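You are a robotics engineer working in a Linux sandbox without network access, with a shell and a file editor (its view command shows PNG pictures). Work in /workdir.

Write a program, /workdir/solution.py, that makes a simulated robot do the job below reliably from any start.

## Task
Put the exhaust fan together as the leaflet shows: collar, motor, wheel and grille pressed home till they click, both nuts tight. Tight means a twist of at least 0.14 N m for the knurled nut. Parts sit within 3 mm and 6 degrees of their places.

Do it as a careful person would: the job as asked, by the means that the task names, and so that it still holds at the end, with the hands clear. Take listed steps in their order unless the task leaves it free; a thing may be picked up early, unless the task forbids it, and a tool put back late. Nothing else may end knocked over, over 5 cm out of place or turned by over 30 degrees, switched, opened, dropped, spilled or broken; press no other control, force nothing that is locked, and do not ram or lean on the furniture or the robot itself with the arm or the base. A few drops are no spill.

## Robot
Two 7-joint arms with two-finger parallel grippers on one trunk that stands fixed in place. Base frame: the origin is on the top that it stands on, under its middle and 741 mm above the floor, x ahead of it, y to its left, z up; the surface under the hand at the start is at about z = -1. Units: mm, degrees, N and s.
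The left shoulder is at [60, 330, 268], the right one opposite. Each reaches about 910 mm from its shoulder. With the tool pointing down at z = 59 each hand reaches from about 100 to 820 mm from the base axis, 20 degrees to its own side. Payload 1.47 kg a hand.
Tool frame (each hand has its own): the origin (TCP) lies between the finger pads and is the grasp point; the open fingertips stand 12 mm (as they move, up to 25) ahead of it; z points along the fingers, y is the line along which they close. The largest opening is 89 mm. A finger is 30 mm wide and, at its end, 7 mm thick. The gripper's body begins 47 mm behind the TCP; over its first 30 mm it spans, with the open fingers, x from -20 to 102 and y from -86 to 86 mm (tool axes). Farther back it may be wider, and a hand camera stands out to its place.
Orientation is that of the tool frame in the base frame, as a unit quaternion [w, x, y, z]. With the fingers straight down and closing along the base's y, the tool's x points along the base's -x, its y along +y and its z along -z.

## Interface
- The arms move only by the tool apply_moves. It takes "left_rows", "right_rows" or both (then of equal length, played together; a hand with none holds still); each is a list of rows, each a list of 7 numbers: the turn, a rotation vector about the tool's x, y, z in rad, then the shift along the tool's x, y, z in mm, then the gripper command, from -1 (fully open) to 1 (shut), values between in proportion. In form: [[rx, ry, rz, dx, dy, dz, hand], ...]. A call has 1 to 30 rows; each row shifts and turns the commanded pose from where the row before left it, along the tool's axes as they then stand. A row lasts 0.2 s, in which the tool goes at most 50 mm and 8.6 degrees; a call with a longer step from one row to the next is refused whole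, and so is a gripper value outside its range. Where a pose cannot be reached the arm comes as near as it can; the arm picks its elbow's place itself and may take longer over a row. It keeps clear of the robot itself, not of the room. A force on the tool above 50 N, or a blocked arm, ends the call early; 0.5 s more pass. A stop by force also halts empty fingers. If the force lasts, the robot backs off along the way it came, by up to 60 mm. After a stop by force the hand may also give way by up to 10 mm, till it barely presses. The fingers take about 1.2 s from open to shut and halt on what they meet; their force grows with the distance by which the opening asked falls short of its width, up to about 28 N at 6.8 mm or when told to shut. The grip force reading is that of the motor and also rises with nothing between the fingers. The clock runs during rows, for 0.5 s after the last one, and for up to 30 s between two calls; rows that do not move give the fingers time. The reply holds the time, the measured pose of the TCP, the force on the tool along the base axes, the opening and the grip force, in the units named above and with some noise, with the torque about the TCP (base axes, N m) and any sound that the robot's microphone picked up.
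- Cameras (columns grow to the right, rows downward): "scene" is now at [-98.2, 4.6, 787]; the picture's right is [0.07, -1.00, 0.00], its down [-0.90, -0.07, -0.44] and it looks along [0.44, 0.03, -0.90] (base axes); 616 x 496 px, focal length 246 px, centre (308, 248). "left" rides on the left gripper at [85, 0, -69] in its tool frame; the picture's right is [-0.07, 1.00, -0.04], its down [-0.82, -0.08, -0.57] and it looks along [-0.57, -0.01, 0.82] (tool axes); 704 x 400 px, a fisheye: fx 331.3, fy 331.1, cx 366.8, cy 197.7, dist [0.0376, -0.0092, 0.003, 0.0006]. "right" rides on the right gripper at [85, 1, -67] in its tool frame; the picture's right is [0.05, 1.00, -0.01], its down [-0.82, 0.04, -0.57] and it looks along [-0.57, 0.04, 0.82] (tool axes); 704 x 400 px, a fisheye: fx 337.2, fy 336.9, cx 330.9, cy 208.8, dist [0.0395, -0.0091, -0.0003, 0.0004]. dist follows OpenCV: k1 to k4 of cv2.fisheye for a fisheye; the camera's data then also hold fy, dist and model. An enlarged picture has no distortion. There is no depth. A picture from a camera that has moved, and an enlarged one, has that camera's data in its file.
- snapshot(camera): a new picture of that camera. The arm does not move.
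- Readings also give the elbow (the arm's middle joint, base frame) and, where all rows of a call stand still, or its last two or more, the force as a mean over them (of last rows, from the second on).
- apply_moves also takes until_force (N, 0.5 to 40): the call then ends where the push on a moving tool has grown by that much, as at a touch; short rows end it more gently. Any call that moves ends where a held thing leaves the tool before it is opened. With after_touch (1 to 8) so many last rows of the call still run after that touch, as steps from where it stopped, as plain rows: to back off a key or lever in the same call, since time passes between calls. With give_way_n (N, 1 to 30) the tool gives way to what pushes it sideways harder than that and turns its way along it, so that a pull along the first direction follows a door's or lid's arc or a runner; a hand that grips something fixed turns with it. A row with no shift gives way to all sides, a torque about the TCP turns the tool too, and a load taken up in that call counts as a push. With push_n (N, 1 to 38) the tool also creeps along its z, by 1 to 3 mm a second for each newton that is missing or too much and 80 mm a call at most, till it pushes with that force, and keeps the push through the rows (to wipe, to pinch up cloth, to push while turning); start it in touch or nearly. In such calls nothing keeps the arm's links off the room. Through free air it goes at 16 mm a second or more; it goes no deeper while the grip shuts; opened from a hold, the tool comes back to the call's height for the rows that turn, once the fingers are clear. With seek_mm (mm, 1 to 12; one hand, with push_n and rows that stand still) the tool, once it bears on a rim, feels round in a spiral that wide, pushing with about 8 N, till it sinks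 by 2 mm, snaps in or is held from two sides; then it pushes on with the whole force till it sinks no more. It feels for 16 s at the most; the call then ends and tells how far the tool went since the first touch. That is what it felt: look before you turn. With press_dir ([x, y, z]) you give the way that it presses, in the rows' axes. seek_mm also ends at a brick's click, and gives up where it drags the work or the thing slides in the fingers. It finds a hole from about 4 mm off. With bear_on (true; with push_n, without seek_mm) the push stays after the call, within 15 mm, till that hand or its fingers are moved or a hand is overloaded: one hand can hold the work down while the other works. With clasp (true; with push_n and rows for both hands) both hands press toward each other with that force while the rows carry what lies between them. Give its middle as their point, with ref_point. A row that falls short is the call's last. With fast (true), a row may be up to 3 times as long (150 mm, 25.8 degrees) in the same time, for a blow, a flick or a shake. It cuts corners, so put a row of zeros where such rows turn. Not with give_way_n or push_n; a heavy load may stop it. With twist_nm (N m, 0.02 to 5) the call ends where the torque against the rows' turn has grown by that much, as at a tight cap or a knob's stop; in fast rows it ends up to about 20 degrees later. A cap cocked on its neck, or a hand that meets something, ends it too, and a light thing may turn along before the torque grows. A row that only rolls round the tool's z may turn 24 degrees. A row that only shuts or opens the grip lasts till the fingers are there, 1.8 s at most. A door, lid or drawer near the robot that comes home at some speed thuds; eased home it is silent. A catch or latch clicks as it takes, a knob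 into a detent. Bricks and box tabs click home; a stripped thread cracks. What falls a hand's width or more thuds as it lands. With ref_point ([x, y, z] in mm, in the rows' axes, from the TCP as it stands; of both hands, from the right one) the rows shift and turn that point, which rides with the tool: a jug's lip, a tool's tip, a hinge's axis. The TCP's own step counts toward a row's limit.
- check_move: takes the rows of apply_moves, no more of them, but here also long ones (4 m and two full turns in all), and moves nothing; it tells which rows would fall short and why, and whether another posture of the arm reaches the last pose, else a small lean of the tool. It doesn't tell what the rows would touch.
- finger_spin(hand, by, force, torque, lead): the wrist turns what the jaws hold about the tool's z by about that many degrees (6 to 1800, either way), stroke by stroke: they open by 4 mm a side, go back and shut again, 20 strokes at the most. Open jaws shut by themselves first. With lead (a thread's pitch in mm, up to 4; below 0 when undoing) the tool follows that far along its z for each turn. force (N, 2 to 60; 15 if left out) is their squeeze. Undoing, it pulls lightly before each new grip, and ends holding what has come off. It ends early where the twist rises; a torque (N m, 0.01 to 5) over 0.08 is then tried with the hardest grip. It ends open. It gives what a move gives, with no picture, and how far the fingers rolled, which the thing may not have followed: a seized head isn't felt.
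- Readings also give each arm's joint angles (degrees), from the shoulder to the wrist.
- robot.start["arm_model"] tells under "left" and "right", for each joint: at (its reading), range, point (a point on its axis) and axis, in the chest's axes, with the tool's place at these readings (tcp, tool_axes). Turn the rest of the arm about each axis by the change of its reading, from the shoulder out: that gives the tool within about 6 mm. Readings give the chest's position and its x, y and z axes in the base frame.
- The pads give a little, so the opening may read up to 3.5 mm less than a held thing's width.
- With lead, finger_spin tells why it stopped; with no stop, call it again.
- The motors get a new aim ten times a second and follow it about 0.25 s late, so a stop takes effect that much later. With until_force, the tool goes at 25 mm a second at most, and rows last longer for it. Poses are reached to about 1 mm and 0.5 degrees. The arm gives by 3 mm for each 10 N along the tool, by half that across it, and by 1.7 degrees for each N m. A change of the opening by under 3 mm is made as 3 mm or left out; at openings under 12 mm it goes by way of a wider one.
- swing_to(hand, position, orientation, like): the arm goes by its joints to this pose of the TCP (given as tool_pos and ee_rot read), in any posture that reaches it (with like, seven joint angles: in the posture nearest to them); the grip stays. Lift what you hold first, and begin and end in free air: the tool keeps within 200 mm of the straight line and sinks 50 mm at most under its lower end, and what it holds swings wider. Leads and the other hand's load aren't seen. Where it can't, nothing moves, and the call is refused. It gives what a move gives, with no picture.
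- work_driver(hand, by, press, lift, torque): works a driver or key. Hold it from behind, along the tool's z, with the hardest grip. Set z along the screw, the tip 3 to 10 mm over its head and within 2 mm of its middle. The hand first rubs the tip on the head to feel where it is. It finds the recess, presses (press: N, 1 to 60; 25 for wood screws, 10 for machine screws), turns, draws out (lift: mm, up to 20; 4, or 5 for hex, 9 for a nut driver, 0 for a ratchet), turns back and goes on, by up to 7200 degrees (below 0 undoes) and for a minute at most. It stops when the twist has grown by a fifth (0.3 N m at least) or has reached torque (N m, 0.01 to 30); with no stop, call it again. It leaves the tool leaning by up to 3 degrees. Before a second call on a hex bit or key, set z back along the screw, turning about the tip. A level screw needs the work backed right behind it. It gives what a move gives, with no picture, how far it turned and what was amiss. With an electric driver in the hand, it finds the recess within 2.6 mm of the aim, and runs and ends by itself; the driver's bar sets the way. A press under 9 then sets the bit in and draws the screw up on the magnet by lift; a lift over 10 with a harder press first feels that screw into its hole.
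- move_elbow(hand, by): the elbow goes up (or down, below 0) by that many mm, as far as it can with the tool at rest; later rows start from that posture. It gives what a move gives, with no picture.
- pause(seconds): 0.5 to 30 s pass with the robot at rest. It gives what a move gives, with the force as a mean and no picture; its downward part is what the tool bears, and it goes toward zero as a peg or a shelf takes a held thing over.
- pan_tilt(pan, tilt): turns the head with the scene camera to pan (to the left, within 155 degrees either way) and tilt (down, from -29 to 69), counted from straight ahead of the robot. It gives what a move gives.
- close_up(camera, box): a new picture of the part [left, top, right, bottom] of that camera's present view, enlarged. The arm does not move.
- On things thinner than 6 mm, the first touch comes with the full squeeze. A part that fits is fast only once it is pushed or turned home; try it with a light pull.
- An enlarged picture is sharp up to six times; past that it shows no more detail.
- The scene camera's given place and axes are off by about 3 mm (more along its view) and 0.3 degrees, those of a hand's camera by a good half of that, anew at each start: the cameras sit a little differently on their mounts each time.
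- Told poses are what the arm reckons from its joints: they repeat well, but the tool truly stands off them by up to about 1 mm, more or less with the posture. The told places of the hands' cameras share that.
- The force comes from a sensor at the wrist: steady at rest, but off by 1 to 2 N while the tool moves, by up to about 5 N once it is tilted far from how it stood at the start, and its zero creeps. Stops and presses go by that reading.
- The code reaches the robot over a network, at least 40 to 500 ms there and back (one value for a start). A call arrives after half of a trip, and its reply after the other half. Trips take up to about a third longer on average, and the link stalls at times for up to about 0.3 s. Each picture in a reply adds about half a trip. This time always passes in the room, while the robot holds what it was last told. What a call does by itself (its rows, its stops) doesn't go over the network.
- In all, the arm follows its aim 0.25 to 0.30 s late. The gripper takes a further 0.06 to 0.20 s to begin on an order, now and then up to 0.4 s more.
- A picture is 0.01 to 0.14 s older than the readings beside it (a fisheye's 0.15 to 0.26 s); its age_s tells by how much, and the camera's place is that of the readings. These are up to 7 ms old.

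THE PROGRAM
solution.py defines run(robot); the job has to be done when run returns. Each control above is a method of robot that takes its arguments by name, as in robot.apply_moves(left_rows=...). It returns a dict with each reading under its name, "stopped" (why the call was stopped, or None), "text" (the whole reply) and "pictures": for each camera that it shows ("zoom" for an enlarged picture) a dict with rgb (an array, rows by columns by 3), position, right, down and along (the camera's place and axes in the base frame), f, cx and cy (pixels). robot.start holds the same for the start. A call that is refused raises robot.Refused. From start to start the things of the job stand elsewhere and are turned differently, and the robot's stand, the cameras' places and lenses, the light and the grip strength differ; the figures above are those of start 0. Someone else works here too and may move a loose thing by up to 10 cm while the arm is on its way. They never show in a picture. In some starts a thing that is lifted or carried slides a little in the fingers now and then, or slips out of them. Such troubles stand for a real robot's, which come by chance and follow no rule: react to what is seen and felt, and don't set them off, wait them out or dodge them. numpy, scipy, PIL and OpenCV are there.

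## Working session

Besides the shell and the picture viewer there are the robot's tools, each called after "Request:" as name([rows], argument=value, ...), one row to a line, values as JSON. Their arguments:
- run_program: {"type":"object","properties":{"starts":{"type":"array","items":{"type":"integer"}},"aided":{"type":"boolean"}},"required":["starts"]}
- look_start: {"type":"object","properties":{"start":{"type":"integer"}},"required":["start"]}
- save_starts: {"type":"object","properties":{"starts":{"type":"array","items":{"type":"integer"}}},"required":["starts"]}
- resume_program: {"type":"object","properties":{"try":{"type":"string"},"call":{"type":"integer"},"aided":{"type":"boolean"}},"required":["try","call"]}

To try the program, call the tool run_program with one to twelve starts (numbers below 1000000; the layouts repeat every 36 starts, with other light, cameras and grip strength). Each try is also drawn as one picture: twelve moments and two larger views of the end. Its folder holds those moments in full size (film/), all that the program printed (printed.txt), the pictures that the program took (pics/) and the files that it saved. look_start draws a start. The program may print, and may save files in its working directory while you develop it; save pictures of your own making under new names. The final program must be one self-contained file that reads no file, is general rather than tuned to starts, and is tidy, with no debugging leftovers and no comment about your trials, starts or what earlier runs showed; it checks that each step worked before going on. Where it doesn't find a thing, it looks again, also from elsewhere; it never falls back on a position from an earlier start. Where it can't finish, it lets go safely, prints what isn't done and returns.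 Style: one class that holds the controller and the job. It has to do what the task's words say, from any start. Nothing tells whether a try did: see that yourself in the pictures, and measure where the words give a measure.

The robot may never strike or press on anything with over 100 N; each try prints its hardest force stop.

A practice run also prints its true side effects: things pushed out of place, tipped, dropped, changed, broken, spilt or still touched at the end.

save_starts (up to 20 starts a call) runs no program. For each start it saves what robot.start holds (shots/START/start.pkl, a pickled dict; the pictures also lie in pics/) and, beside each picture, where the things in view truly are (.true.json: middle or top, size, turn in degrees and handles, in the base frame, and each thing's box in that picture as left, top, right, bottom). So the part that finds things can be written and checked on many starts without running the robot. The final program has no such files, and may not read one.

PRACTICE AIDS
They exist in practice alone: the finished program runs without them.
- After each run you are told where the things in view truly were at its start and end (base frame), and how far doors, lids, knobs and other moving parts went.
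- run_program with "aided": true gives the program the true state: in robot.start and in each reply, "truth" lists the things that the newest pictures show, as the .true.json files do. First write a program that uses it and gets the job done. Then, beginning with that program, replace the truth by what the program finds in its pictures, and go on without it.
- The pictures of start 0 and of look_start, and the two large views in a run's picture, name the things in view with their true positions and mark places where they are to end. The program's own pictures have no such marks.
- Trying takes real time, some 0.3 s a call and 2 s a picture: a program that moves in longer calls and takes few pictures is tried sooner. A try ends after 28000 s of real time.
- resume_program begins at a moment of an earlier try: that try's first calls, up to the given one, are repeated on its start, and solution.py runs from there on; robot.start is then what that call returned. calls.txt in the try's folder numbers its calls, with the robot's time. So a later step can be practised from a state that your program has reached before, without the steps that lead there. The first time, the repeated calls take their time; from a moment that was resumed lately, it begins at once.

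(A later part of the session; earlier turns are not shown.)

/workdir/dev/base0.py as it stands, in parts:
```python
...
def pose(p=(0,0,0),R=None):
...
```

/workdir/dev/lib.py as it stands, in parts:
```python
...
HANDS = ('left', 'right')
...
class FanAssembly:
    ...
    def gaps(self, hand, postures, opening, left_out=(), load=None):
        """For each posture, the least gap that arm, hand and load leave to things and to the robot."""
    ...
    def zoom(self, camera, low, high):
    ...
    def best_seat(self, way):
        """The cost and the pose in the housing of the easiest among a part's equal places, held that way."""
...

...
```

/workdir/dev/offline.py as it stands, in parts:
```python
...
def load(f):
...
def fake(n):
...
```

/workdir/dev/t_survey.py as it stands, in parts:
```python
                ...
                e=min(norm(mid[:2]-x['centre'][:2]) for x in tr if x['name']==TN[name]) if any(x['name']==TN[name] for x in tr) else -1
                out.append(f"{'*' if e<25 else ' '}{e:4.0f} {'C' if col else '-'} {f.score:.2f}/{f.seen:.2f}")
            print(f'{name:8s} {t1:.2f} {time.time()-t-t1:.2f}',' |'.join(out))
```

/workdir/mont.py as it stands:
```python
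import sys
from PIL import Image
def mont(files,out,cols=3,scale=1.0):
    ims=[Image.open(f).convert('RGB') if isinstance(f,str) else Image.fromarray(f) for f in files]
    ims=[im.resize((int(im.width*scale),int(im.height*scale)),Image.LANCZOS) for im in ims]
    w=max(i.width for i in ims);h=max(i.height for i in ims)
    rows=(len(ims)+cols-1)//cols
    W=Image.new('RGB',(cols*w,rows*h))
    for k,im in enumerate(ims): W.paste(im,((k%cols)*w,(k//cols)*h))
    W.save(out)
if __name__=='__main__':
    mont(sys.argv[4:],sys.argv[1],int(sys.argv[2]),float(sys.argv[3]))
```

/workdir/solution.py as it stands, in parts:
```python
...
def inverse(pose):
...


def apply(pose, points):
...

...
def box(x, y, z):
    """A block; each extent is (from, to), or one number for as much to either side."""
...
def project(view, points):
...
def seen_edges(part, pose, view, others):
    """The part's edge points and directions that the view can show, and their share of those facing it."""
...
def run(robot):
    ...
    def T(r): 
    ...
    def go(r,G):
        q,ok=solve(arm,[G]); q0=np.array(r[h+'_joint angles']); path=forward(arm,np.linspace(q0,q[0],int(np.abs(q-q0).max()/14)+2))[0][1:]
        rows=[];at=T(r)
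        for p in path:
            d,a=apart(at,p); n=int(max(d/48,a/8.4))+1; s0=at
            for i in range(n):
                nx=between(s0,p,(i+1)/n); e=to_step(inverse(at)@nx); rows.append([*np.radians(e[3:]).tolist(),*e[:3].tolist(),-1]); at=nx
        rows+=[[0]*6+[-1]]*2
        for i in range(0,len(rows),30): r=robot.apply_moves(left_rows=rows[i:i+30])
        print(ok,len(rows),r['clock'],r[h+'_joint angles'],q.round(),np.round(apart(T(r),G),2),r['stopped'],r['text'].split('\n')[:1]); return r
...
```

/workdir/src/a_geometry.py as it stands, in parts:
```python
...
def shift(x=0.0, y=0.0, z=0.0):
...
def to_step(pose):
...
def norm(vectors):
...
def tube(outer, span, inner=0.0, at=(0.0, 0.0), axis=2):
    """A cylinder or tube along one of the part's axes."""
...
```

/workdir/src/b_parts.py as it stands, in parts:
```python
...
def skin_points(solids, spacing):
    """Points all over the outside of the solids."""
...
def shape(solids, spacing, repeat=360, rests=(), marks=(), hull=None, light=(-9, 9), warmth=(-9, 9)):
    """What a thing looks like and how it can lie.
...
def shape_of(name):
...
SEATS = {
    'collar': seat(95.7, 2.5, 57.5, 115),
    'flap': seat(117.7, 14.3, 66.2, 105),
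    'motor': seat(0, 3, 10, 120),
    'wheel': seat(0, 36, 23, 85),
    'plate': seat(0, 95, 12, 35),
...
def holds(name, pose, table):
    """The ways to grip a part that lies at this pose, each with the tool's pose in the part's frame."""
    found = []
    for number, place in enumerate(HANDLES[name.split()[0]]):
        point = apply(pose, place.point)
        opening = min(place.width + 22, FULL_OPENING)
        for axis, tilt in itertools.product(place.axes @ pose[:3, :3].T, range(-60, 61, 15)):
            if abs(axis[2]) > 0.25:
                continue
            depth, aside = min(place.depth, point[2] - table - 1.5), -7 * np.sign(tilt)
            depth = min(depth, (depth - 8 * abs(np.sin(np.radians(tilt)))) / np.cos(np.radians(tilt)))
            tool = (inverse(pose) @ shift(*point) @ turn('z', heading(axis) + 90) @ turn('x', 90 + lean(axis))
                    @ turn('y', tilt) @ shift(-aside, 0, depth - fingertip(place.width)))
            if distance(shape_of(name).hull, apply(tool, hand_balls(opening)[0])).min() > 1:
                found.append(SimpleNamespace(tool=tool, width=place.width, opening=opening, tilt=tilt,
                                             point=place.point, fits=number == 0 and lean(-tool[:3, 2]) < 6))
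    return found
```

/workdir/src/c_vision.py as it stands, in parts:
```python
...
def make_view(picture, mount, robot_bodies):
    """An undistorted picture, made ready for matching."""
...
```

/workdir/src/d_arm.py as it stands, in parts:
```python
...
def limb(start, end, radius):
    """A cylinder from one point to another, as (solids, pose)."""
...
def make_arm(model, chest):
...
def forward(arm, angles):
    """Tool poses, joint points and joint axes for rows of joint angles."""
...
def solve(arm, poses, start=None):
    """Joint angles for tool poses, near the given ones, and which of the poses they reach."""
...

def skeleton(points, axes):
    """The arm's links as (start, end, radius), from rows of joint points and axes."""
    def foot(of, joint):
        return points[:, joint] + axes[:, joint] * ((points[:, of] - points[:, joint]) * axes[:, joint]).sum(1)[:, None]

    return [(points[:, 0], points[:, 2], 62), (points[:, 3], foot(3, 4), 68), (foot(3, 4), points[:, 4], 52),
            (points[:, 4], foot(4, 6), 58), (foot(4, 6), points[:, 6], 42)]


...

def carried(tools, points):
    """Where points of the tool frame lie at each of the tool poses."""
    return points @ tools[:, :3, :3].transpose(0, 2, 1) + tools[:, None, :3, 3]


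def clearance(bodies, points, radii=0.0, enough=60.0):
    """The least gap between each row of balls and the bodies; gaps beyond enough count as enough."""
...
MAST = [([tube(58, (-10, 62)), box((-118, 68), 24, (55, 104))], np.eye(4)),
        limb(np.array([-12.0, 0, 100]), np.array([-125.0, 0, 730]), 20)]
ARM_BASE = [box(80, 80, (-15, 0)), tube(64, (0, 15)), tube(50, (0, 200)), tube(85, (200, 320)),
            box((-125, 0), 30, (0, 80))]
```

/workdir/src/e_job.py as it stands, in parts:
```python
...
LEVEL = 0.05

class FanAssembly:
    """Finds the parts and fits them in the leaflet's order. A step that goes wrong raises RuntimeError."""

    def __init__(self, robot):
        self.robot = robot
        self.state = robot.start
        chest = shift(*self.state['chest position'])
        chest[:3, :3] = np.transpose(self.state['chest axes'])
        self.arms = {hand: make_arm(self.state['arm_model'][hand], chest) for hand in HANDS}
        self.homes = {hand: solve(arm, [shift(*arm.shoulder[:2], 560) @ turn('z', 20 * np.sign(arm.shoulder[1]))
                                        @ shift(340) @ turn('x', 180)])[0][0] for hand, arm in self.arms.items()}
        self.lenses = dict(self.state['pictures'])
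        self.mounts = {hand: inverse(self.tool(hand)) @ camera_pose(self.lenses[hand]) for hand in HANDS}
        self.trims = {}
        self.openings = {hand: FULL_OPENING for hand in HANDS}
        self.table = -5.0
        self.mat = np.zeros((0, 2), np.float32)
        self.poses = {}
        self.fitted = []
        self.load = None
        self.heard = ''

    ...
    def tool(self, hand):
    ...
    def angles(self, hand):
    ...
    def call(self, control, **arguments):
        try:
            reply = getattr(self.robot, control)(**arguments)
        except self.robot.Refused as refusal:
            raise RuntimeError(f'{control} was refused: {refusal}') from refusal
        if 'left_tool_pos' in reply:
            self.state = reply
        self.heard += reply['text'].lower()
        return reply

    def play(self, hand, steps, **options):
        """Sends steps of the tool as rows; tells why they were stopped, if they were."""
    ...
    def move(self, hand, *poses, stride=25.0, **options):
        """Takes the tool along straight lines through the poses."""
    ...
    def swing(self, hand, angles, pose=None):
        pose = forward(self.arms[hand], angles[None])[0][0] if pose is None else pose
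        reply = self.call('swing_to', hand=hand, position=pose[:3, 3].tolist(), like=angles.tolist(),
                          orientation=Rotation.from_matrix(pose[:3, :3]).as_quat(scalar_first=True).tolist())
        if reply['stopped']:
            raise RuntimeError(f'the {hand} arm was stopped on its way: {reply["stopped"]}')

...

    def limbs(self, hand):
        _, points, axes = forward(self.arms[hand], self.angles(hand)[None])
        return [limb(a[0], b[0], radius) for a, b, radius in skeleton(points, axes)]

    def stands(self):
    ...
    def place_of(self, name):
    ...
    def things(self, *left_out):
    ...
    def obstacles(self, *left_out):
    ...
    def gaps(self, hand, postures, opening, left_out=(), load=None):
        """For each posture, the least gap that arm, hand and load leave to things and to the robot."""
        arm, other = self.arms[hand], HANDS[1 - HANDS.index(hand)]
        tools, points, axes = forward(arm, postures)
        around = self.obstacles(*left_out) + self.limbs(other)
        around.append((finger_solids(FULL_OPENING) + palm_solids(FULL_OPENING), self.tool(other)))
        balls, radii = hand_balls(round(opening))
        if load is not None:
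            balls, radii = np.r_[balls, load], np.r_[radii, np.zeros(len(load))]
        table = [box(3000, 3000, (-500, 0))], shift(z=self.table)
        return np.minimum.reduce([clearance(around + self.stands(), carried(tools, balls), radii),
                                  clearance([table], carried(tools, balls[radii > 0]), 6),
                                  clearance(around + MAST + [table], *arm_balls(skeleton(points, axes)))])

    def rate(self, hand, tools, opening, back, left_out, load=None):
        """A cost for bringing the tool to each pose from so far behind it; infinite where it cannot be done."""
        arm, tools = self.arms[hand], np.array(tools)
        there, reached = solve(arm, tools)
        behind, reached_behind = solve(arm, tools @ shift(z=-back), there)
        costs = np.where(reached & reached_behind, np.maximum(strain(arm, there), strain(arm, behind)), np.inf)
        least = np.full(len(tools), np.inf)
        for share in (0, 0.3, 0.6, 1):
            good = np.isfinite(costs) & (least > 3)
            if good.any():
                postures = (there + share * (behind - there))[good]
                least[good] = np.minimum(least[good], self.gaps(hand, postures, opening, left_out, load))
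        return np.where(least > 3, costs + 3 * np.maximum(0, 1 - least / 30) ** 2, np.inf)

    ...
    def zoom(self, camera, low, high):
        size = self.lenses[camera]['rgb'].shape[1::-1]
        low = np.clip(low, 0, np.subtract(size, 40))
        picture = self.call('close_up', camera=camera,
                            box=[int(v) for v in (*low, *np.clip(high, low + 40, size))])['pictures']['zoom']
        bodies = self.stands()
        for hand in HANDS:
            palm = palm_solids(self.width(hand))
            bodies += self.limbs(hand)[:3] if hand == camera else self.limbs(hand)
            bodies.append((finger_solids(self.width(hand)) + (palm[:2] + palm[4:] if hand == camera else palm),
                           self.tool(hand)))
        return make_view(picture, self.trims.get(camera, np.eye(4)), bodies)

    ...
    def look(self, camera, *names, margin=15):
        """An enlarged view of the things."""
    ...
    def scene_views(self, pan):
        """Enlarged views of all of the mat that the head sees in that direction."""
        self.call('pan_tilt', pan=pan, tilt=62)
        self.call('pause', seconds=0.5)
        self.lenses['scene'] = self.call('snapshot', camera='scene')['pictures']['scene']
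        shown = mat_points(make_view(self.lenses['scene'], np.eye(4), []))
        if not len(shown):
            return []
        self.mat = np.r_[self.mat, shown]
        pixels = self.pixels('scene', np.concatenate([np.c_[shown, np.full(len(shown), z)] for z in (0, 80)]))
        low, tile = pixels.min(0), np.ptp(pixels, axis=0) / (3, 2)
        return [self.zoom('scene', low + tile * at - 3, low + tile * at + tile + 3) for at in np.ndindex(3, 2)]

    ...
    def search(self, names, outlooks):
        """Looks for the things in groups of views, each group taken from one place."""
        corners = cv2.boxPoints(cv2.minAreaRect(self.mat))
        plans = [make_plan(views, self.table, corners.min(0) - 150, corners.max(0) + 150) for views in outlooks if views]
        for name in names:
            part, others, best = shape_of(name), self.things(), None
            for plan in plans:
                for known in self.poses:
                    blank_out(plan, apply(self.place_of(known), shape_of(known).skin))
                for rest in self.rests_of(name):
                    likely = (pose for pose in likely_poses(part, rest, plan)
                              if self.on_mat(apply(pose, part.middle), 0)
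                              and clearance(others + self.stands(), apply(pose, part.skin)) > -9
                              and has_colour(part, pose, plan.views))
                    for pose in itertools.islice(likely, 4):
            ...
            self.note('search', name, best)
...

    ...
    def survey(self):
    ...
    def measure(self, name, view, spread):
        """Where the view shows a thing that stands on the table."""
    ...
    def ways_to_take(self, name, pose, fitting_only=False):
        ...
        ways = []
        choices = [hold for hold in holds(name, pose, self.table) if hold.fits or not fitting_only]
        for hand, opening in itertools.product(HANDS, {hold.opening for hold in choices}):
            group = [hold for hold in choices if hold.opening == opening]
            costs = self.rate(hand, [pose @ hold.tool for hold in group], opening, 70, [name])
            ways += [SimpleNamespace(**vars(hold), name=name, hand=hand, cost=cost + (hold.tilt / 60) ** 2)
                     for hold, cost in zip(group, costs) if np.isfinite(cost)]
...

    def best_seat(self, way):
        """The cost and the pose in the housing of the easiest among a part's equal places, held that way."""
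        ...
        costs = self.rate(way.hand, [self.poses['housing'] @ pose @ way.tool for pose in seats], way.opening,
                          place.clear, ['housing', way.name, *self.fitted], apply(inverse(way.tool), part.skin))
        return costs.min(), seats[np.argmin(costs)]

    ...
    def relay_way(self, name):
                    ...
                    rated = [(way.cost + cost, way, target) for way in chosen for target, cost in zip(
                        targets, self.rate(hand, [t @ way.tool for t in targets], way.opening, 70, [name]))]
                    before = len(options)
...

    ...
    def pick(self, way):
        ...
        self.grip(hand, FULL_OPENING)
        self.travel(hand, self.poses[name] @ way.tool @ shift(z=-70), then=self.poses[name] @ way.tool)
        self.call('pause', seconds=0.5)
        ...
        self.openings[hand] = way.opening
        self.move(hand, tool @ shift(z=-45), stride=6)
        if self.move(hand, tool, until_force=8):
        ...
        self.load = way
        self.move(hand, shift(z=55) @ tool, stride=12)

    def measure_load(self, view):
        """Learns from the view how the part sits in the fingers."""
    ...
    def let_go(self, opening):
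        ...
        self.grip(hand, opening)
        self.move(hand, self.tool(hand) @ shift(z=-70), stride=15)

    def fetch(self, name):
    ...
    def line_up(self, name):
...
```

```bash
cd /workdir/dev && cat > t1.py <<'EOF'
from offline import *
def why(n,name):
    job,P,table=fake(n); job.table=table; job.poses=P
    job.fitted=list(SEATS)[:list(SEATS).index(name)]
    print(n,name,P[name][:3,3],'housing',to_step(P['housing']))
    hs=holds(name,P[name],table)
    for h in HANDS:
        arm=job.arms[h]; T=np.array([P[name]@x.tool for x in hs]); q,ok=solve(arm,T); q2,ok2=solve(arm,T@shift(z=-70),q)
        g=job.gaps(h,q,hs[0].opening,[name])
        print(h,len(hs),ok.sum(),(ok&ok2).sum(),'r',norm(P[name][:2,3]-arm.shoulder[:2]).round(),np.sort(g[ok&ok2])[-5:])
    print([ (h,job.best_seat(SimpleNamespace(**vars(x),name=name,hand=h))[0]) for h in HANDS for x in [x for x in hs if x.fits][:1]])
for a in [(1,'nut 1'),(2,'motor'),(3,'plate'),(3,'grille'),(3,'flap')]: why(*a)
EOF
python3 t1.py
```

```text
1 nut 1 [ 79. -77.  -7.] housing [ 246.12  -35.61   -7.     -0.     -0.   -122.  ]
left 216 199 195 r 408.0 [-6.06 -5.62 -4.38 -1.91 -0.66]
right 216 164 148 r 254.0 [-7.05 -6.93 -6.73 -6.63 -6.56]
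[('left', np.float64(0.0008990228709937787)), ('right', np.float64(2.0073443881255645e-06))]
2 motor [118. 237.  -6.] housing [237.21  83.99  -6.    -0.    -0.   -93.  ]
left 432 90 90 r 109.0 [-3.12 -2.31 -2.31 -1.92 -1.92]
right 432 362 334 r 570.0 [-2.31 -1.91 -1.91 -0.75 -0.6 ]
[('left', np.float64(0.0007495522994284064)), ('right', np.float64(0.0009496076668442696))]
3 plate [ 527. -207.   -8.] housing [173.31  93.06  -8.     0.     0.    80.  ]
left 32 15 11 r 712.0 [40.29 40.29 40.6  41.6  41.6 ]
right 32 31 29 r 483.0 [40.3  40.61 40.61 41.61 41.61]
[('left', np.float64(inf)), ('right', np.float64(inf))]
3 grille [288. 566.  -8.] housing [173.31  93.06  -8.     0.     0.    80.  ]
left 180 158 150 r 328.0 [60. 60. 60. 60. 60.]
right 180 0 0 r 924.0 []
[('left', np.float64(inf)), ('right', np.float64(inf))]
3 flap [ 255. -284.    0.] housing [173.31  93.06  -8.     0.     0.    80.  ]
left 18 18 18 r 644.0 [44.47 44.48 44.48 44.48 44.5 ]
right 18 4 4 r 200.0 [34.31 44.47 44.48 44.49]
[('left', np.float64(inf)), ('right', np.float64(0.07253282050787707))]
```

```bash
cd /workdir && python3 - <<'EOF'
s=open('src/b_parts.py').read()
s=s.replace("opening=opening, tilt=tilt,\n","opening=opening, tilt=tilt, number=number,\n")
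open('src/b_parts.py','w').write(s)
s=open('src/e_job.py').read()
s=s.replace("cost=cost + (hold.tilt / 60) ** 2)","cost=cost + hold.number + (hold.tilt / 60) ** 2)")
open('src/e_job.py','w').write(s)
EOF
cat > dev/dev.py <<'EOF'


# ================================================================ DEV HARNESS
import pickle, base64, time, traceback
from PIL import Image
np.set_printoptions(precision=2, suppress=True, linewidth=220)
SAVED = None
class Dev(FanAssembly):
    n = 0; k = 0
    def __init__(self, robot):
        self.logf = open('log.txt', 'w')
        if SAVED:
            self.__dict__.update(pickle.loads(base64.b64decode(SAVED))); self.robot = robot
            for l in self.lenses.values(): l['rgb'] = np.zeros(l['rgb'], np.uint8)
            self.call('pause', seconds=0.5)
        else:
            super().__init__(robot)
    def log(self, *a):
        print(*a, file=self.logf, flush=True)
    def dump(self, tag):
        d = {k: v for k, v in self.__dict__.items() if k not in ('robot', 'logf')}
        d['lenses'] = {k: {**l, 'rgb': l['rgb'].shape} for k, l in self.lenses.items()}
        d['state'] = {k: v for k, v in self.state.items() if k != 'pictures'}; d['heard'] = ''
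        pickle.dump(d, open(f'state_{self.n:03d}_{tag.replace(" ", "")}.pkl', 'wb')); self.log('== state', self.n, tag)
    def call(self, control, **a):
        try:
            r = super().call(control, **a)
        except RuntimeError as e:
            self.log('   RAISED in', control, e); self.n += 'refused' not in str(e); raise
        self.n += 1
        if 'left_tool_pos' in r and control != 'pan_tilt':
            h = a.get('hand') or ('left' if 'left_rows' in a else 'right' if 'right_rows' in a else getattr(self, 'h', 'left')); self.h = h
            extra = [l for l in r['text'].split('\n') if not l.startswith(('left_', 'right_', 'chest', 'head', 'clock'))]
            opts = {k: v for k, v in a.items() if k not in ('hand', 'position', 'orientation', 'like', 'left_rows', 'right_rows')}
            q = f"q{np.round(r[h + '_joint angles']).astype(int).tolist()} dq{np.abs(np.subtract(r[h + '_joint angles'], a['like'])).max():.0f}" if control == 'swing_to' else f"F{r.get(h + '_mean force', r[h + '_contact_force'])} T{r[h + '_ft_torque']}"
            if control != 'pause' or extra:
                self.log(f"{self.n} {r['clock']} {control[:5]} {h[0]} {r[h + '_tool_pos']} {q} w{r[h + '_gripper_width']}/{r[h + '_finger_force']}".replace(', ', ','), opts or '', ' '.join(extra))
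        return r
    def note(self, kind, *a):
        if kind in ('search', 'measure', 'load'):
            name, f = a[:2]
            if f is None: return self.log('  ', kind, name, None)
            d = to_step(inverse(self.place_of(name)) @ f.pose) if name in self.poses else ''
            tag = ''
            if len(a) > 2:
                v = a[2]; self.k += 1; tag = f'o{self.k:03d}_{name.replace(" ", "")}.jpg'; im = v.rgb.copy()
                part = a[3] if len(a) > 3 else shape_of(name)
                pts = seen_edges(part, f.pose, v, self.things(name) if kind == 'measure' else [])[0]
                for u, w in np.round(project(v, apply(f.pose, pts))).astype(int): im[w, u] = (0, 255, 0)
                Image.fromarray(im).save(tag, quality=92, subsampling=0)
            self.log('  ', kind, name, f'{f.score:.2f}/{f.seen:.2f}', f.pose[:3, 3], 'd', d, tag)
        else:
            self.log('  ', kind, *a)
EOF
cat > build.sh <<'EOF'
#!/bin/bash
# build.sh            -> final;  build.sh tail.py [state.pkl] -> dev
cd /workdir
if [ -z "$1" ]; then cat src/[a-f]_*.py | python3 dev/strip.py > solution.py; exit; fi
cat src/[a-e]_*.py dev/dev.py > solution.py
if [ -n "$2" ]; then echo "SAVED = '$(base64 -w0 $2)'" >> solution.py; fi
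cat $1 >> solution.py
python3 -m py_compile solution.py
EOF
chmod +x build.sh
cat > dev/x1.py <<'EOF'
def run(robot):
    j=Dev(robot)
    j.survey(); j.dump('surveyed')
    j.fetch('collar'); j.dump('fetched')
    over=j.line_up('collar'); h=j.load.hand
    j.move(h,over(115,3),over(70,3),over(61)); j.dump('over')
    j.call('pause',seconds=.5)
    j.measure_load(j.look(h,'collar')); j.poses['housing']=j.measure('housing', j.look(h, 'housing'), (1, 1, 1, LEVEL, LEVEL, .5)).pose
    j.log(to_step(inverse(over(61))@j.tool(h)))
    j.move(h,over(60))
    j.move(h,over(-5),stride=3,until_force=6); j.log(to_step(inverse(over(0))@j.tool(h))); j.dump('down')
    for f in (10,20,30,38):
        j.play(h,np.zeros((8,6)),push_n=f); j.log(to_step(inverse(over(0))@j.tool(h)))
    j.let_go(30); j.call('pause',seconds=.5)
    v=j.look(h,'housing','collar'); a=j.measure('housing',v,(1,1,1,.1,.1,1)).pose; b=j.measure('collar',v,(2,2,3,1,1,1)).pose
    j.log('rel',to_step(inverse(a)@b)); j.fitted.append('collar'); j.dump('done')
EOF
./build.sh dev/x1.py
```

```text
(no output)
```

Request:
run_program(starts=[0])

```text
start 0: the program crashed; ended at 74 s after 31 calls; force stops 0; side effects: xf collar is still touched; picture: runs/010_start0/film.png
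truly, at the start (base frame, mm): fan housing middle [374.0, 87.0, 52.0], turned -124.0 degrees; damper flap middle [246.0, -347.0, 51.0], turned -80.0 degrees; inlet plate middle [421.0, -155.0, 10.0], turned -79.0 degrees; duct collar middle [82.0, 196.0, 33.0], turned -52.0 degrees; fan motor middle [159.0, -36.0, 27.0], turned 144.0 degrees; blower wheel middle [249.0, -250.0, 22.0], turned -179.0 degrees; knurled nut middle [177.0, -92.0, 7.0], turned -119.0 degrees; knurled nut middle [398.0, -411.0, 7.0], turned 68.0 degrees; fan grille middle [454.0, 447.0, 27.0], turned -93.0 degrees; slotted block middle [246.0, -348.0, 17.0], turned -80.0 degrees; leaflet middle [673.0, 35.0, 132.0], turned -86.0 degrees
truly, at the end (base frame, mm): fan housing middle [374.0, 87.0, 52.0], turned -124.0 degrees; damper flap middle [246.0, -347.0, 51.0], turned -80.0 degrees; inlet plate middle [421.0, -155.0, 10.0], turned -79.0 degrees; duct collar middle [82.0, 197.0, 80.0], turned 105.0 degrees; fan motor middle [159.0, -36.0, 27.0], turned 144.0 degrees; blower wheel middle [249.0, -250.0, 22.0], turned -179.0 degrees; knurled nut middle [177.0, -92.0, 7.0], turned -119.0 degrees; knurled nut middle [398.0, -411.0, 7.0], turned 68.0 degrees; fan grille middle [454.0, 447.0, 27.0], turned -93.0 degrees
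Traceback (most recent call last):
  File "solution.py", line 1256, in run
    j.fetch('collar'); j.dump('fetched')
    ~~~~~~~^^^^^^^^^^
  File "solution.py", line 1184, in fetch
    self.put_down(target)
    ~~~~~~~~~~~~~^^^^^^^^
  File "solution.py", line 1164, in put_down
    self.travel(hand, shift(z=40) @ pose @ self.load.tool, then=pose @ self.load.tool)
    ~~~~~~~~~~~^^^^^^^^^^^^^^^^^^^^^^^^^^^^^^^^^^^^^^^^^^^^^^^^^^^^^^^^^^^^^^^^^^^^^^^
  File "solution.py", line 947, in travel
    for stop in self.route(hand, goal[0])[:-1]:
                ~~~~~~~~~~^^^^^^^^^^^^^^^
  File "solution.py", line 932, in route
    raise RuntimeError(f'there is no free way for the {hand} arm')
RuntimeError: there is no free way for the right arm
```

```bash
cd /workdir; d=$(ls -d runs/* | tail -1); ls $d; cat $d/log.txt
```

```text
calls.txt
film
film.png
log.txt
o001_housing.jpg
o002_housing.jpg
o003_housing.jpg
o004_collar.jpg
pics
printed.txt
solution.py
state_013_surveyed.pkl
1 3.6 swing l [379.0,446.9,559.9] q[-19,-9,-1,68,0,120,0] dq1 w88.9/0.0  
2 7.5 swing r [379.6,-446.1,560.5] q[-19,-8,0,68,0,121,0] dq1 w88.9/0.0  
   search leaflet 0.79/0.75 [583.34  27.03   2.6 ] d  
   search housing 0.83/1.00 [382.92  88.18  -4.3 ] d  
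   search grille 0.98/0.79 [456.82 444.92   3.53] d  
   search plate 0.88/1.00 [ 426.78 -157.91   -3.63] d  
   search wheel 0.85/1.00 [ 249.42 -246.24   -1.81] d  
   search collar 0.83/1.00 [ 56.51 233.31  -3.19] d  
   search block 0.67/1.00 [ 244.35 -344.52   -8.73] d  
   search motor 0.86/1.00 [163.51 -38.22  -0.17] d  
   search nut 1 0.94/1.00 [176.58 -88.92  -1.09] d  
   search nut 2 0.91/0.54 [174.4  -86.03  -5.33] d  
== state 13 surveyed
14 45.8 swing r [517.4,-196.5,403.5] q[-3,2,20,86,-1,92,58] dq20 w88.9/0.2  
15 48.1 swing r [382.4,88.0,215.6] q[51,12,2,104,0,64,115] dq2 w88.9/0.0  
   measure housing 0.81/1.00 [378.89  91.78  -0.24] d [-0.72 -5.35  4.06 -0.19  0.16  0.2 ] o001_housing.jpg
18 53.0 swing r [378.5,92.1,219.4] q[52,12,1,104,0,64,1] dq1 w88.9/0.0  
   measure housing 0.77/1.00 [375.01  92.08  -0.33] d [ 1.92 -3.39 -0.1   0.12 -0.37 -0.04] o002_housing.jpg
21 58.1 swing r [375.1,91.8,219.6] q[50,11,3,104,-1,64,-114] dq3 w88.9/0.1  
   measure housing 0.77/0.99 [376.24  88.72  -0.18] d [ 2.1   2.9   0.15  0.18  0.31 -0.03] o003_housing.jpg
   trim [ 1.94  0.67  1.08  0.21  0.08 -0.07] [ 376.82   90.8    -1.06    0.08    0.04 -123.88]
24 60.9 apply r [375.1,91.8,219.7] F[0.0,0.07,-0.21] T[-0.01,0.01,-0.01] w88.9/0.0  right joints allow a turn about the tool's z of: [290.0, -60.0]
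25 63.6 swing r [118.0,153.4,85.4] q[68,11,6,137,88,34,-132] dq5 w88.9/0.0  
   measure collar 0.88/1.00 [ 51.33 235.29  -0.88] d [ 2.3   2.89 -4.74  0.07  0.02  0.11] o004_collar.jpg
28 67.3 apply r [102.1,169.7,70.1] F[-0.8,0.0,1.7] T[-0.16,-0.19,-0.07] w88.9/0.2  right joints allow a turn about the tool's z of: [310.0, -40.0]
29 70.1 apply r [82.3,194.9,37.5] F[-0.7,0.1,1.8] T[-0.18,-0.18,-0.06] w88.9/0.1 {'until_force': 8} right joints allow a turn about the tool's z of: [310.0, -30.0]
30 72.2 apply r [82.6,194.7,37.7] F[-0.67,0.1,2.0] T[-0.14,-0.17,-0.04] w78.0/27.2  right joints allow a turn about the tool's z of: [310.0, -30.0]
31 74.0 apply r [82.8,195.0,84.9] F[-0.7,0.3,1.3] T[-0.23,-0.2,-0.04] w78.0/27.2  right hand out of reach, approached as far as the arm can: row 5 (row 5: the arm would meet the other arm; short by 8.0 mm and 0.0 degrees) right joints allow a turn about the tool's z of: [0.0, -40.0]
```

```bash
cd /workdir && d=runs/010_start0; python3 mont.py v/a.png 3 0.9 $d/o002_housing.jpg $d/o004_collar.jpg $d/film/11*
```

```text
(no output)
```

View /workdir/v/a.png

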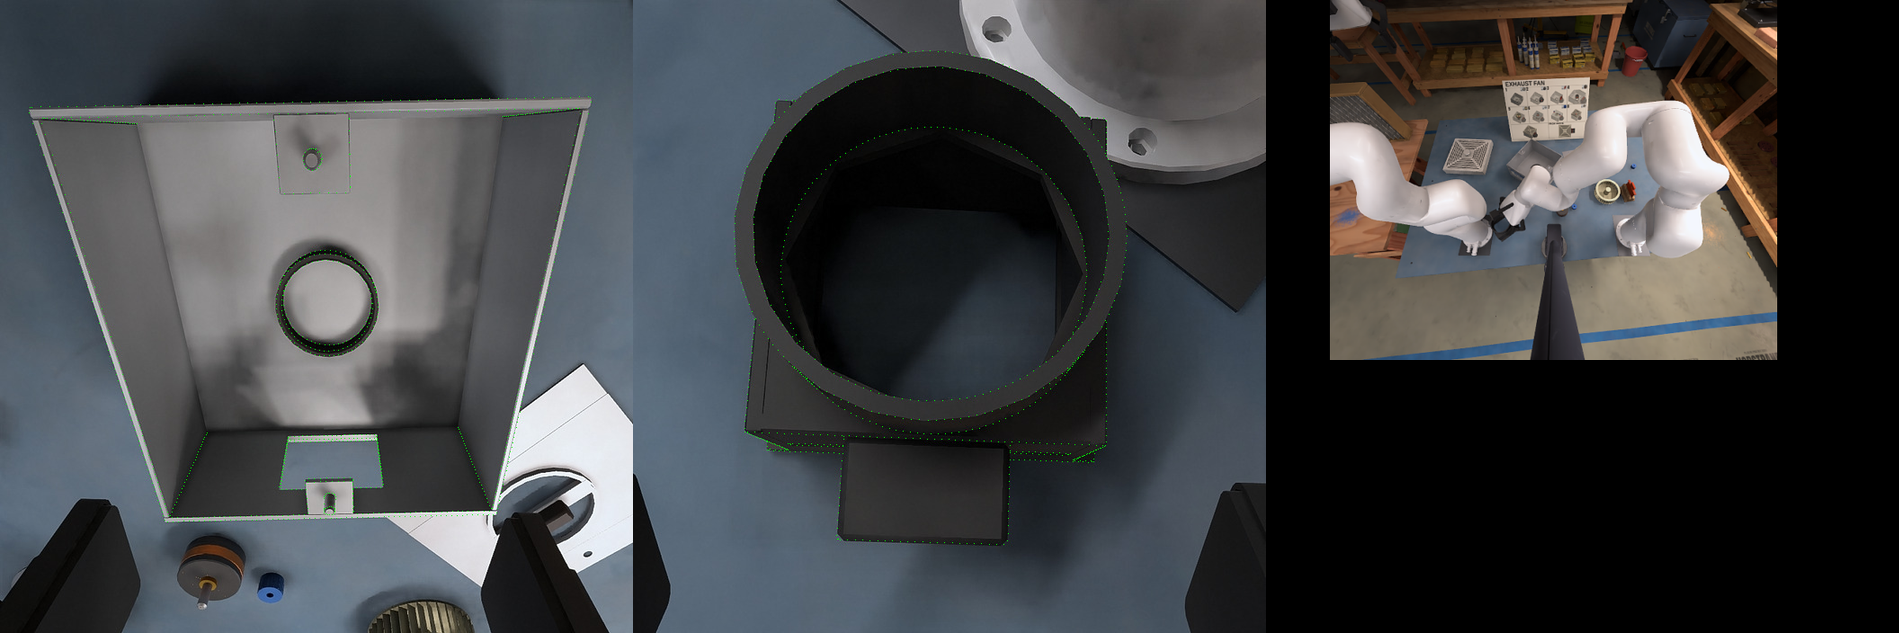

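```bash
cd /workdir/dev && cat > t_arm.py <<'EOF'
from offline import *
def links(arm,q):
    T,P,A=forward(arm,np.array([q])); P=P[0];A=A[0]
    print(P.round(),A.round(2)) if 0 else 0
    side=arm.sense*A[1]; side4=arm.sense*A[3]
    up=(P[2]-P[1]); 
    def foot(of,j): return P[j]+A[j]*((P[of]-P[j])@A[j])
    return [(P[0],P[0]+70*side,52),(P[0]+70*side,P[0]+70*side+90*A[2]*arm.sense,52),(P[0]+70*side+90*A[2]*arm.sense,P[0]+180*A[2]*arm.sense,50),(P[0]+180*A[2]*arm.sense,P[2],50),(P[2],P[3],50),(P[3],P[3]-70*side4,48),(P[3]-70*side4,foot(3,4)-70*side4+60*A[4]*arm.sense,45),(foot(3,4)-70*side4+60*A[4]*arm.sense,foot(3,4)+150*A[4]*arm.sense,42),(foot(3,4)+150*A[4]*arm.sense,P[4],42),(P[4],foot(4,6),45),(foot(4,6),P[6],40)]
ims=[]
for n,idx in ((14,['006_scene','013_zoom']),(3,['013_zoom','014_zoom'])):
    rec=pickle.load(open(f'/workdir/runs/008_start{n}/rec.pkl','rb')); st=rec['state']
    for f in idx:
        v=make_view(load(f'/workdir/runs/008_start{n}/pics/{f}.png'),np.eye(4),[]); im=v.rgb.copy(); m=np.zeros(im.shape[:2],np.uint8)
        L=[limb(a,b,r) for h in HANDS for a,b,r in links(make_arm(rec['start']['arm_model'][h],shift(*st['chest position'])),st[h+'_joint angles'])]
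        for solids,pose in L+MAST+[(ARM_BASE,shift(60,330)),(ARM_BASE,shift(60,-330))]:
            for s in solids:
                if s is ARM_BASE[3]: continue
                p=apply(pose,skin_points([s],10)); p=p[apply(inverse(v.pose),p)[:,2]>30]
                if len(p): cv2.polylines(im,[cv2.convexHull(project(v,p).astype(np.int32))],True,(255,0,0))
        ims.append(im)
v=make_view(load(sorted(glob.glob('/workdir/runs/009_start16/pics/*zoom.png'))[0]),np.eye(4),[]); im=v.rgb.copy()
arm=make_arm(rec['start']['arm_model']['right'],shift(*st['chest position']))
print(forward(arm,np.zeros((1,7)))[1:])
for solids,pose in [limb(*l) for l in links(arm,[-19.1, -8.6, -0.7, 68.0, -0.2, 120.5, 0.1])]+MAST+[(ARM_BASE,shift(60,-330))]:
    for s in solids:
        p=apply(pose,skin_points([s],10)); p=p[apply(inverse(v.pose),p)[:,2]>30]
        if len(p): cv2.polylines(im,[cv2.convexHull(project(v,p).astype(np.int32))],True,(255,0,0))
ims.append(im)
mont(ims,'/workdir/v/a.png',3,.9)
EOF
python3 t_arm.py
```

```text
(array([[[  60.  , -329.8 ,  268.2 ],
        [  60.  , -329.8 ,  268.2 ],
        [  59.98, -329.85,  561.24],
        [ 112.53, -329.81,  561.28],
        [  35.02, -329.83,  903.78],
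        [  35.02, -329.83,  903.78],
        [ -40.96, -329.76, 1000.79]]]), array([[[ 0.,  0.,  1.],
        [ 0.,  1.,  0.],
        [-0., -0.,  1.],
        [ 0.,  1.,  0.],
        [-0.,  0.,  1.],
        [ 0.,  1.,  0.],
        [ 0.,  0.,  1.]]]))
```

View /workdir/v/a.png

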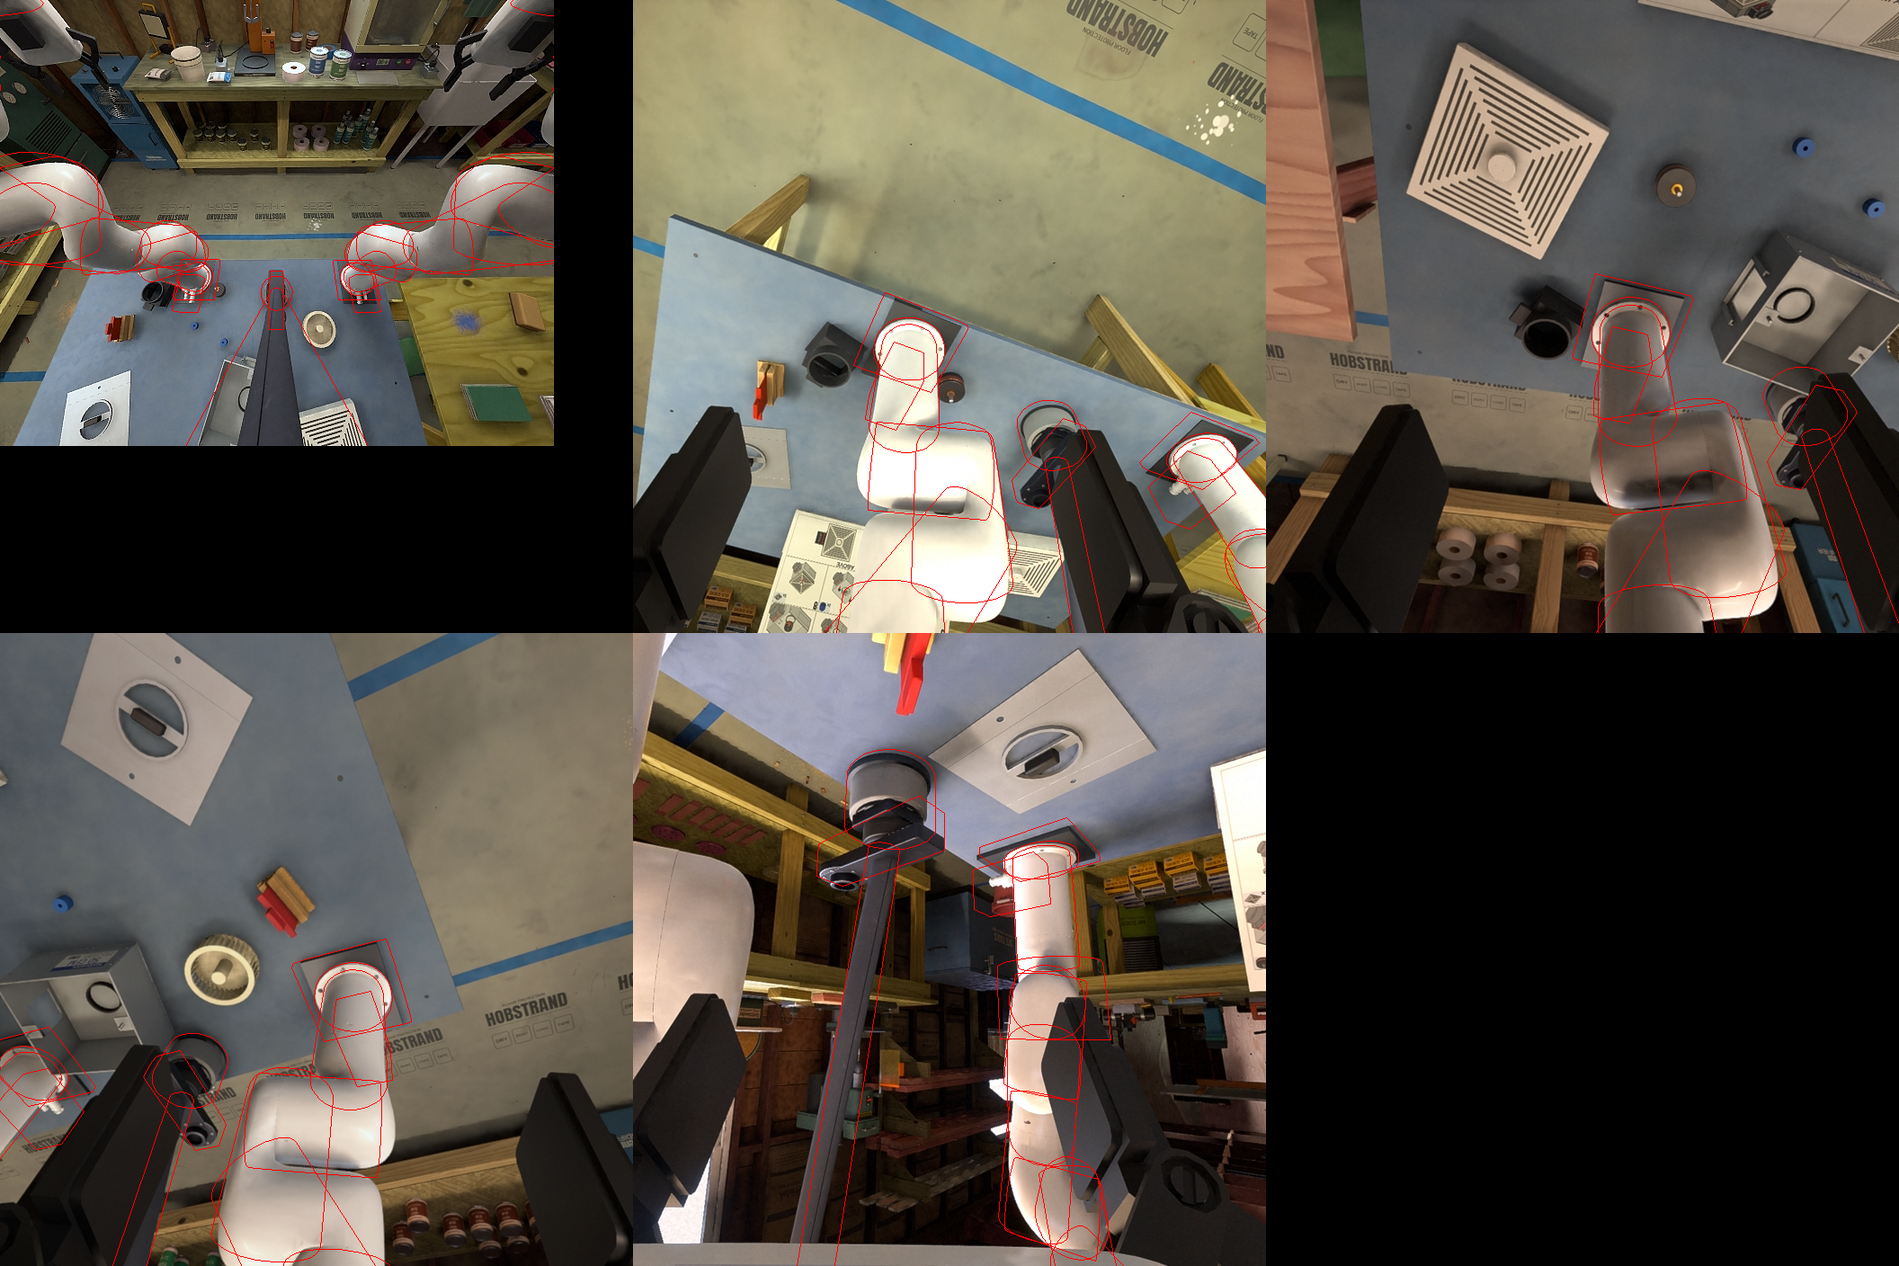

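```bash
cd /workdir && python3 - <<'EOF'
s=open('src/d_arm.py').read()
a=s.index("def skeleton"); b=s.index("def carried")
s=s[:a]+'''def skeleton(arm, postures):
    """The arm's links as (start, end, radius), from the shoulder to the wrist, for rows of joint angles."""
    _, points, axes = forward(arm, postures)
    shoulder, _, upper, elbow, wrist, _, flange = points.transpose(1, 0, 2)
    _, inward, up, across, fore, hinge, out = arm.sense * axes.transpose(1, 0, 2)
    chain = [(shoulder, 54), (shoulder + 68 * inward, 52), (shoulder + 68 * inward + 90 * up, 52),
             (shoulder + 150 * up, 52), (upper, 52), (elbow, 50), (elbow - 68 * across, 48),
             (wrist - 280 * fore - 68 * across, 46), (wrist - 200 * fore, 44), (wrist - 60 * fore, 46),
             (wrist + 45 * hinge, 46), (wrist - 45 * hinge, 46), (flange - 97 * out, 42), (flange, 42)]
    return [(start, end, radius) for (start, radius), (end, _) in zip(chain, chain[1:])]


def arm_balls(links):
    """Balls along the links, and their radii."""
    shares = np.linspace(0.25, 1, 4)[:, None]
    return (np.concatenate([a[:, None] + shares * (b - a)[:, None] for a, b, _ in links], 1),
            np.repeat([radius for _, _, radius in links], len(shares)))


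'''+s[b:]
a=s.index("MAST =")
s=s[:a]+'''MAST = [([tube(55, (-10, 62)), box((-118, 66), 20, (84, 104)), tube(36, (62, 84))], np.eye(4)),
        limb(np.array([-14.0, 0, 100]), np.array([-148.0, 0, 730]), 18)]
ARM_BASE = [box(75, 75, (-15, 0)), tube(63, (0, 15)), tube(48, (0, 230)), box((-115, 0), 28, (0, 70))]
'''
open('src/d_arm.py','w').write(s)
s=open('src/e_job.py').read()
s=s.replace('''        _, points, axes = forward(self.arms[hand], self.angles(hand)[None])
        return [limb(a[0], b[0], radius) for a, b, radius in skeleton(points, axes)]''','''        return [limb(a[0], b[0], radius + berth) for a, b, radius in skeleton(self.arms[hand], self.angles(hand)[None])]''')
s=s.replace("def limbs(self, hand):","def limbs(self, hand, berth=0):")
s=s.replace('''        tools, points, axes = forward(arm, postures)
        around = self.obstacles(*left_out) + self.limbs(other)''','''        tools, links = forward(arm, postures)[0], skeleton(arm, postures)
        around = self.obstacles(*left_out) + self.limbs(other, berth=15)''')
s=s.replace('''        return np.minimum.reduce([clearance(around + self.stands(), carried(tools, balls), radii),
                                  clearance([table], carried(tools, balls[radii > 0]), 6),
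                                  clearance(around + MAST + [table], *arm_balls(skeleton(points, axes)))])''','''        balls, (shoulder, girth) = carried(tools, balls), arm_balls(links[:2])
        return np.minimum.reduce([clearance(around + self.stands(), balls, radii),
                                  clearance([table], balls[:, radii > 0], 6),
                                  clearance(around + MAST + [table], *arm_balls(links)),
                                  (norm(balls[:, ::5, None] - shoulder[:, None]) - girth - 15).min((1, 2))])''')
s=s.replace("self.limbs(hand)[:3] if hand == camera","self.limbs(hand)[:8] if hand == camera")
s=s.replace('''        """A cost for bringing the tool to each pose from so far behind it; infinite where it cannot be done."""
        arm, tools = self.arms[hand], np.array(tools)
        there, reached = solve(arm, tools)
        behind, reached_behind = solve(arm, tools @ shift(z=-back), there)''','''        """A cost for bringing the tool to each pose from back(pose); infinite where it cannot be done."""
        arm = self.arms[hand]
        there, reached = solve(arm, tools)
        behind, reached_behind = solve(arm, [back(tool) for tool in tools], there)''')
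a=s.index("        for hand, opening in itertools.product(HANDS, {hold.opening"); b=s.index("    def best_seat")
s=s[:a]+'''        for hand, opening, back in itertools.product(HANDS, {hold.opening for hold in choices}, (drawn_back, raised)):
            group = [hold for hold in choices if hold.opening == opening and (hold.tilt or back is drawn_back)
                     and self.comes_free(name, pose, back(pose @ hold.tool) @ inverse(hold.tool))]
            costs = self.rate(hand, [pose @ hold.tool for hold in group], opening, back, [name]) if group else []
            ways += [SimpleNamespace(**vars(hold), name=name, hand=hand, back=back,
                                     cost=cost + hold.number + (hold.tilt / 60) ** 2 + 0.5 * (back is raised))
                     for hold, cost in zip(group, costs) if np.isfinite(cost)]
        return sorted(ways, key=lambda way: way.cost)

    def comes_free(self, name, pose, lifted):
        """Whether the part can go straight from one pose to the other."""
        skin, neighbours = shape_of(name).skin, self.obstacles(name) + self.stands()
        gaps = clearance(neighbours, np.linspace(apply(pose, skin), apply(lifted, skin), 5), enough=5.0)
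        return gaps.min() > gaps[0] - 1.5

'''+s[b:]
s=s.replace("place.clear, ['housing', way.name, *self.fitted], apply(inverse(way.tool), part.skin))","lambda tool: raised(tool, place.clear), ['housing', way.name, *self.fitted],\n                          apply(inverse(way.tool), part.skin))")
s=s.replace("way.opening, 70, [name]))]","way.opening, raised, [name]))]")
s=s.replace('''class FanAssembly:''','''def raised(pose, by=70.0):
    return shift(z=by) @ pose


def drawn_back(pose, by=70.0):
    return pose @ shift(z=-by)


class FanAssembly:''')
s=s.replace("self.poses[name] @ way.tool @ shift(z=-70), then","way.back(self.poses[name] @ way.tool), then")
s=s.replace("self.move(hand, tool @ shift(z=-45), stride=6)","self.move(hand, way.back(tool, 45), stride=6)")
s=s.replace("self.move(hand, shift(z=55) @ tool, stride=12)","self.move(hand, way.back(tool), stride=12)")
s=s.replace("self.move(hand, self.tool(hand) @ shift(z=-70), stride=15)","self.move(hand, raised(self.tool(hand)), stride=15)")
s=s.replace("and clearance(others + self.stands(), apply(pose, part.skin)) > -9","and all(norm(apply(pose, part.middle) - at[:3, 3]) > 22 for _, at in others)\n                              and clearance(others + self.stands(), apply(pose, part.skin)) > -9")
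open('src/e_job.py','w').write(s)
s=open('dev/dev.py').read()
s=s.replace("'head', 'clock'))]","'head', 'clock')) and 'joints allow' not in l]")
s=s.replace("        pickle.dump(d,","        if d['load']: d['load'] = SimpleNamespace(**{**vars(d['load']), 'back': None})\n        pickle.dump(d,")
open('dev/dev.py','w').write(s)
EOF
./build.sh dev/x1.py
```

```text
(no output)
```

Request:
run_program(starts=[0])

```text
start 0: the program crashed; ended at 62 s after 24 calls; force stops 0; side effects: none; picture: runs/011_start0/film.png
truly, at the start (base frame, mm): fan housing middle [374.0, 87.0, 52.0], turned -124.0 degrees; damper flap middle [246.0, -347.0, 51.0], turned -80.0 degrees; inlet plate middle [421.0, -155.0, 10.0], turned -79.0 degrees; duct collar middle [82.0, 196.0, 33.0], turned -52.0 degrees; fan motor middle [159.0, -36.0, 27.0], turned 144.0 degrees; blower wheel middle [249.0, -250.0, 22.0], turned -179.0 degrees; knurled nut middle [177.0, -92.0, 7.0], turned -119.0 degrees; knurled nut middle [398.0, -411.0, 7.0], turned 68.0 degrees; fan grille middle [454.0, 447.0, 27.0], turned -93.0 degrees; slotted block middle [246.0, -348.0, 17.0], turned -80.0 degrees; leaflet middle [673.0, 35.0, 132.0], turned -86.0 degrees
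truly, at the end (base frame, mm): fan housing middle [374.0, 87.0, 52.0], turned -124.0 degrees; damper flap middle [246.0, -347.0, 51.0], turned -80.0 degrees; inlet plate middle [421.0, -155.0, 10.0], turned -79.0 degrees; duct collar middle [82.0, 196.0, 33.0], turned -52.0 degrees; fan motor middle [159.0, -36.0, 27.0], turned 144.0 degrees; blower wheel middle [249.0, -250.0, 22.0], turned -179.0 degrees; knurled nut middle [177.0, -92.0, 7.0], turned -119.0 degrees; knurled nut middle [398.0, -411.0, 7.0], turned 68.0 degrees; fan grille middle [454.0, 447.0, 27.0], turned -93.0 degrees; leaflet middle [673.0, 35.0, 132.0], turned -86.0 degrees
Traceback (most recent call last):
  File "solution.py", line 1278, in run
    j.fetch('collar'); j.dump('fetched')
    ~~~~~~~^^^^^^^^^^
  File "solution.py", line 1204, in fetch
    self.pick(way)
    ~~~~~~~~~^^^^^
  File "solution.py", line 1160, in pick
    self.travel(hand, way.back(self.poses[name] @ way.tool), then=self.poses[name] @ way.tool)
    ~~~~~~~~~~~^^^^^^^^^^^^^^^^^^^^^^^^^^^^^^^^^^^^^^^^^^^^^^^^^^^^^^^^^^^^^^^^^^^^^^^^^^^^^^^
  File "solution.py", line 958, in travel
    for stop in self.route(hand, goal[0])[:-1]:
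                ~~~~~~~~~~^^^^^^^^^^^^^^^
  File "solution.py", line 943, in route
    raise RuntimeError(f'there is no free way for the {hand} arm')
RuntimeError: there is no free way for the right arm
```

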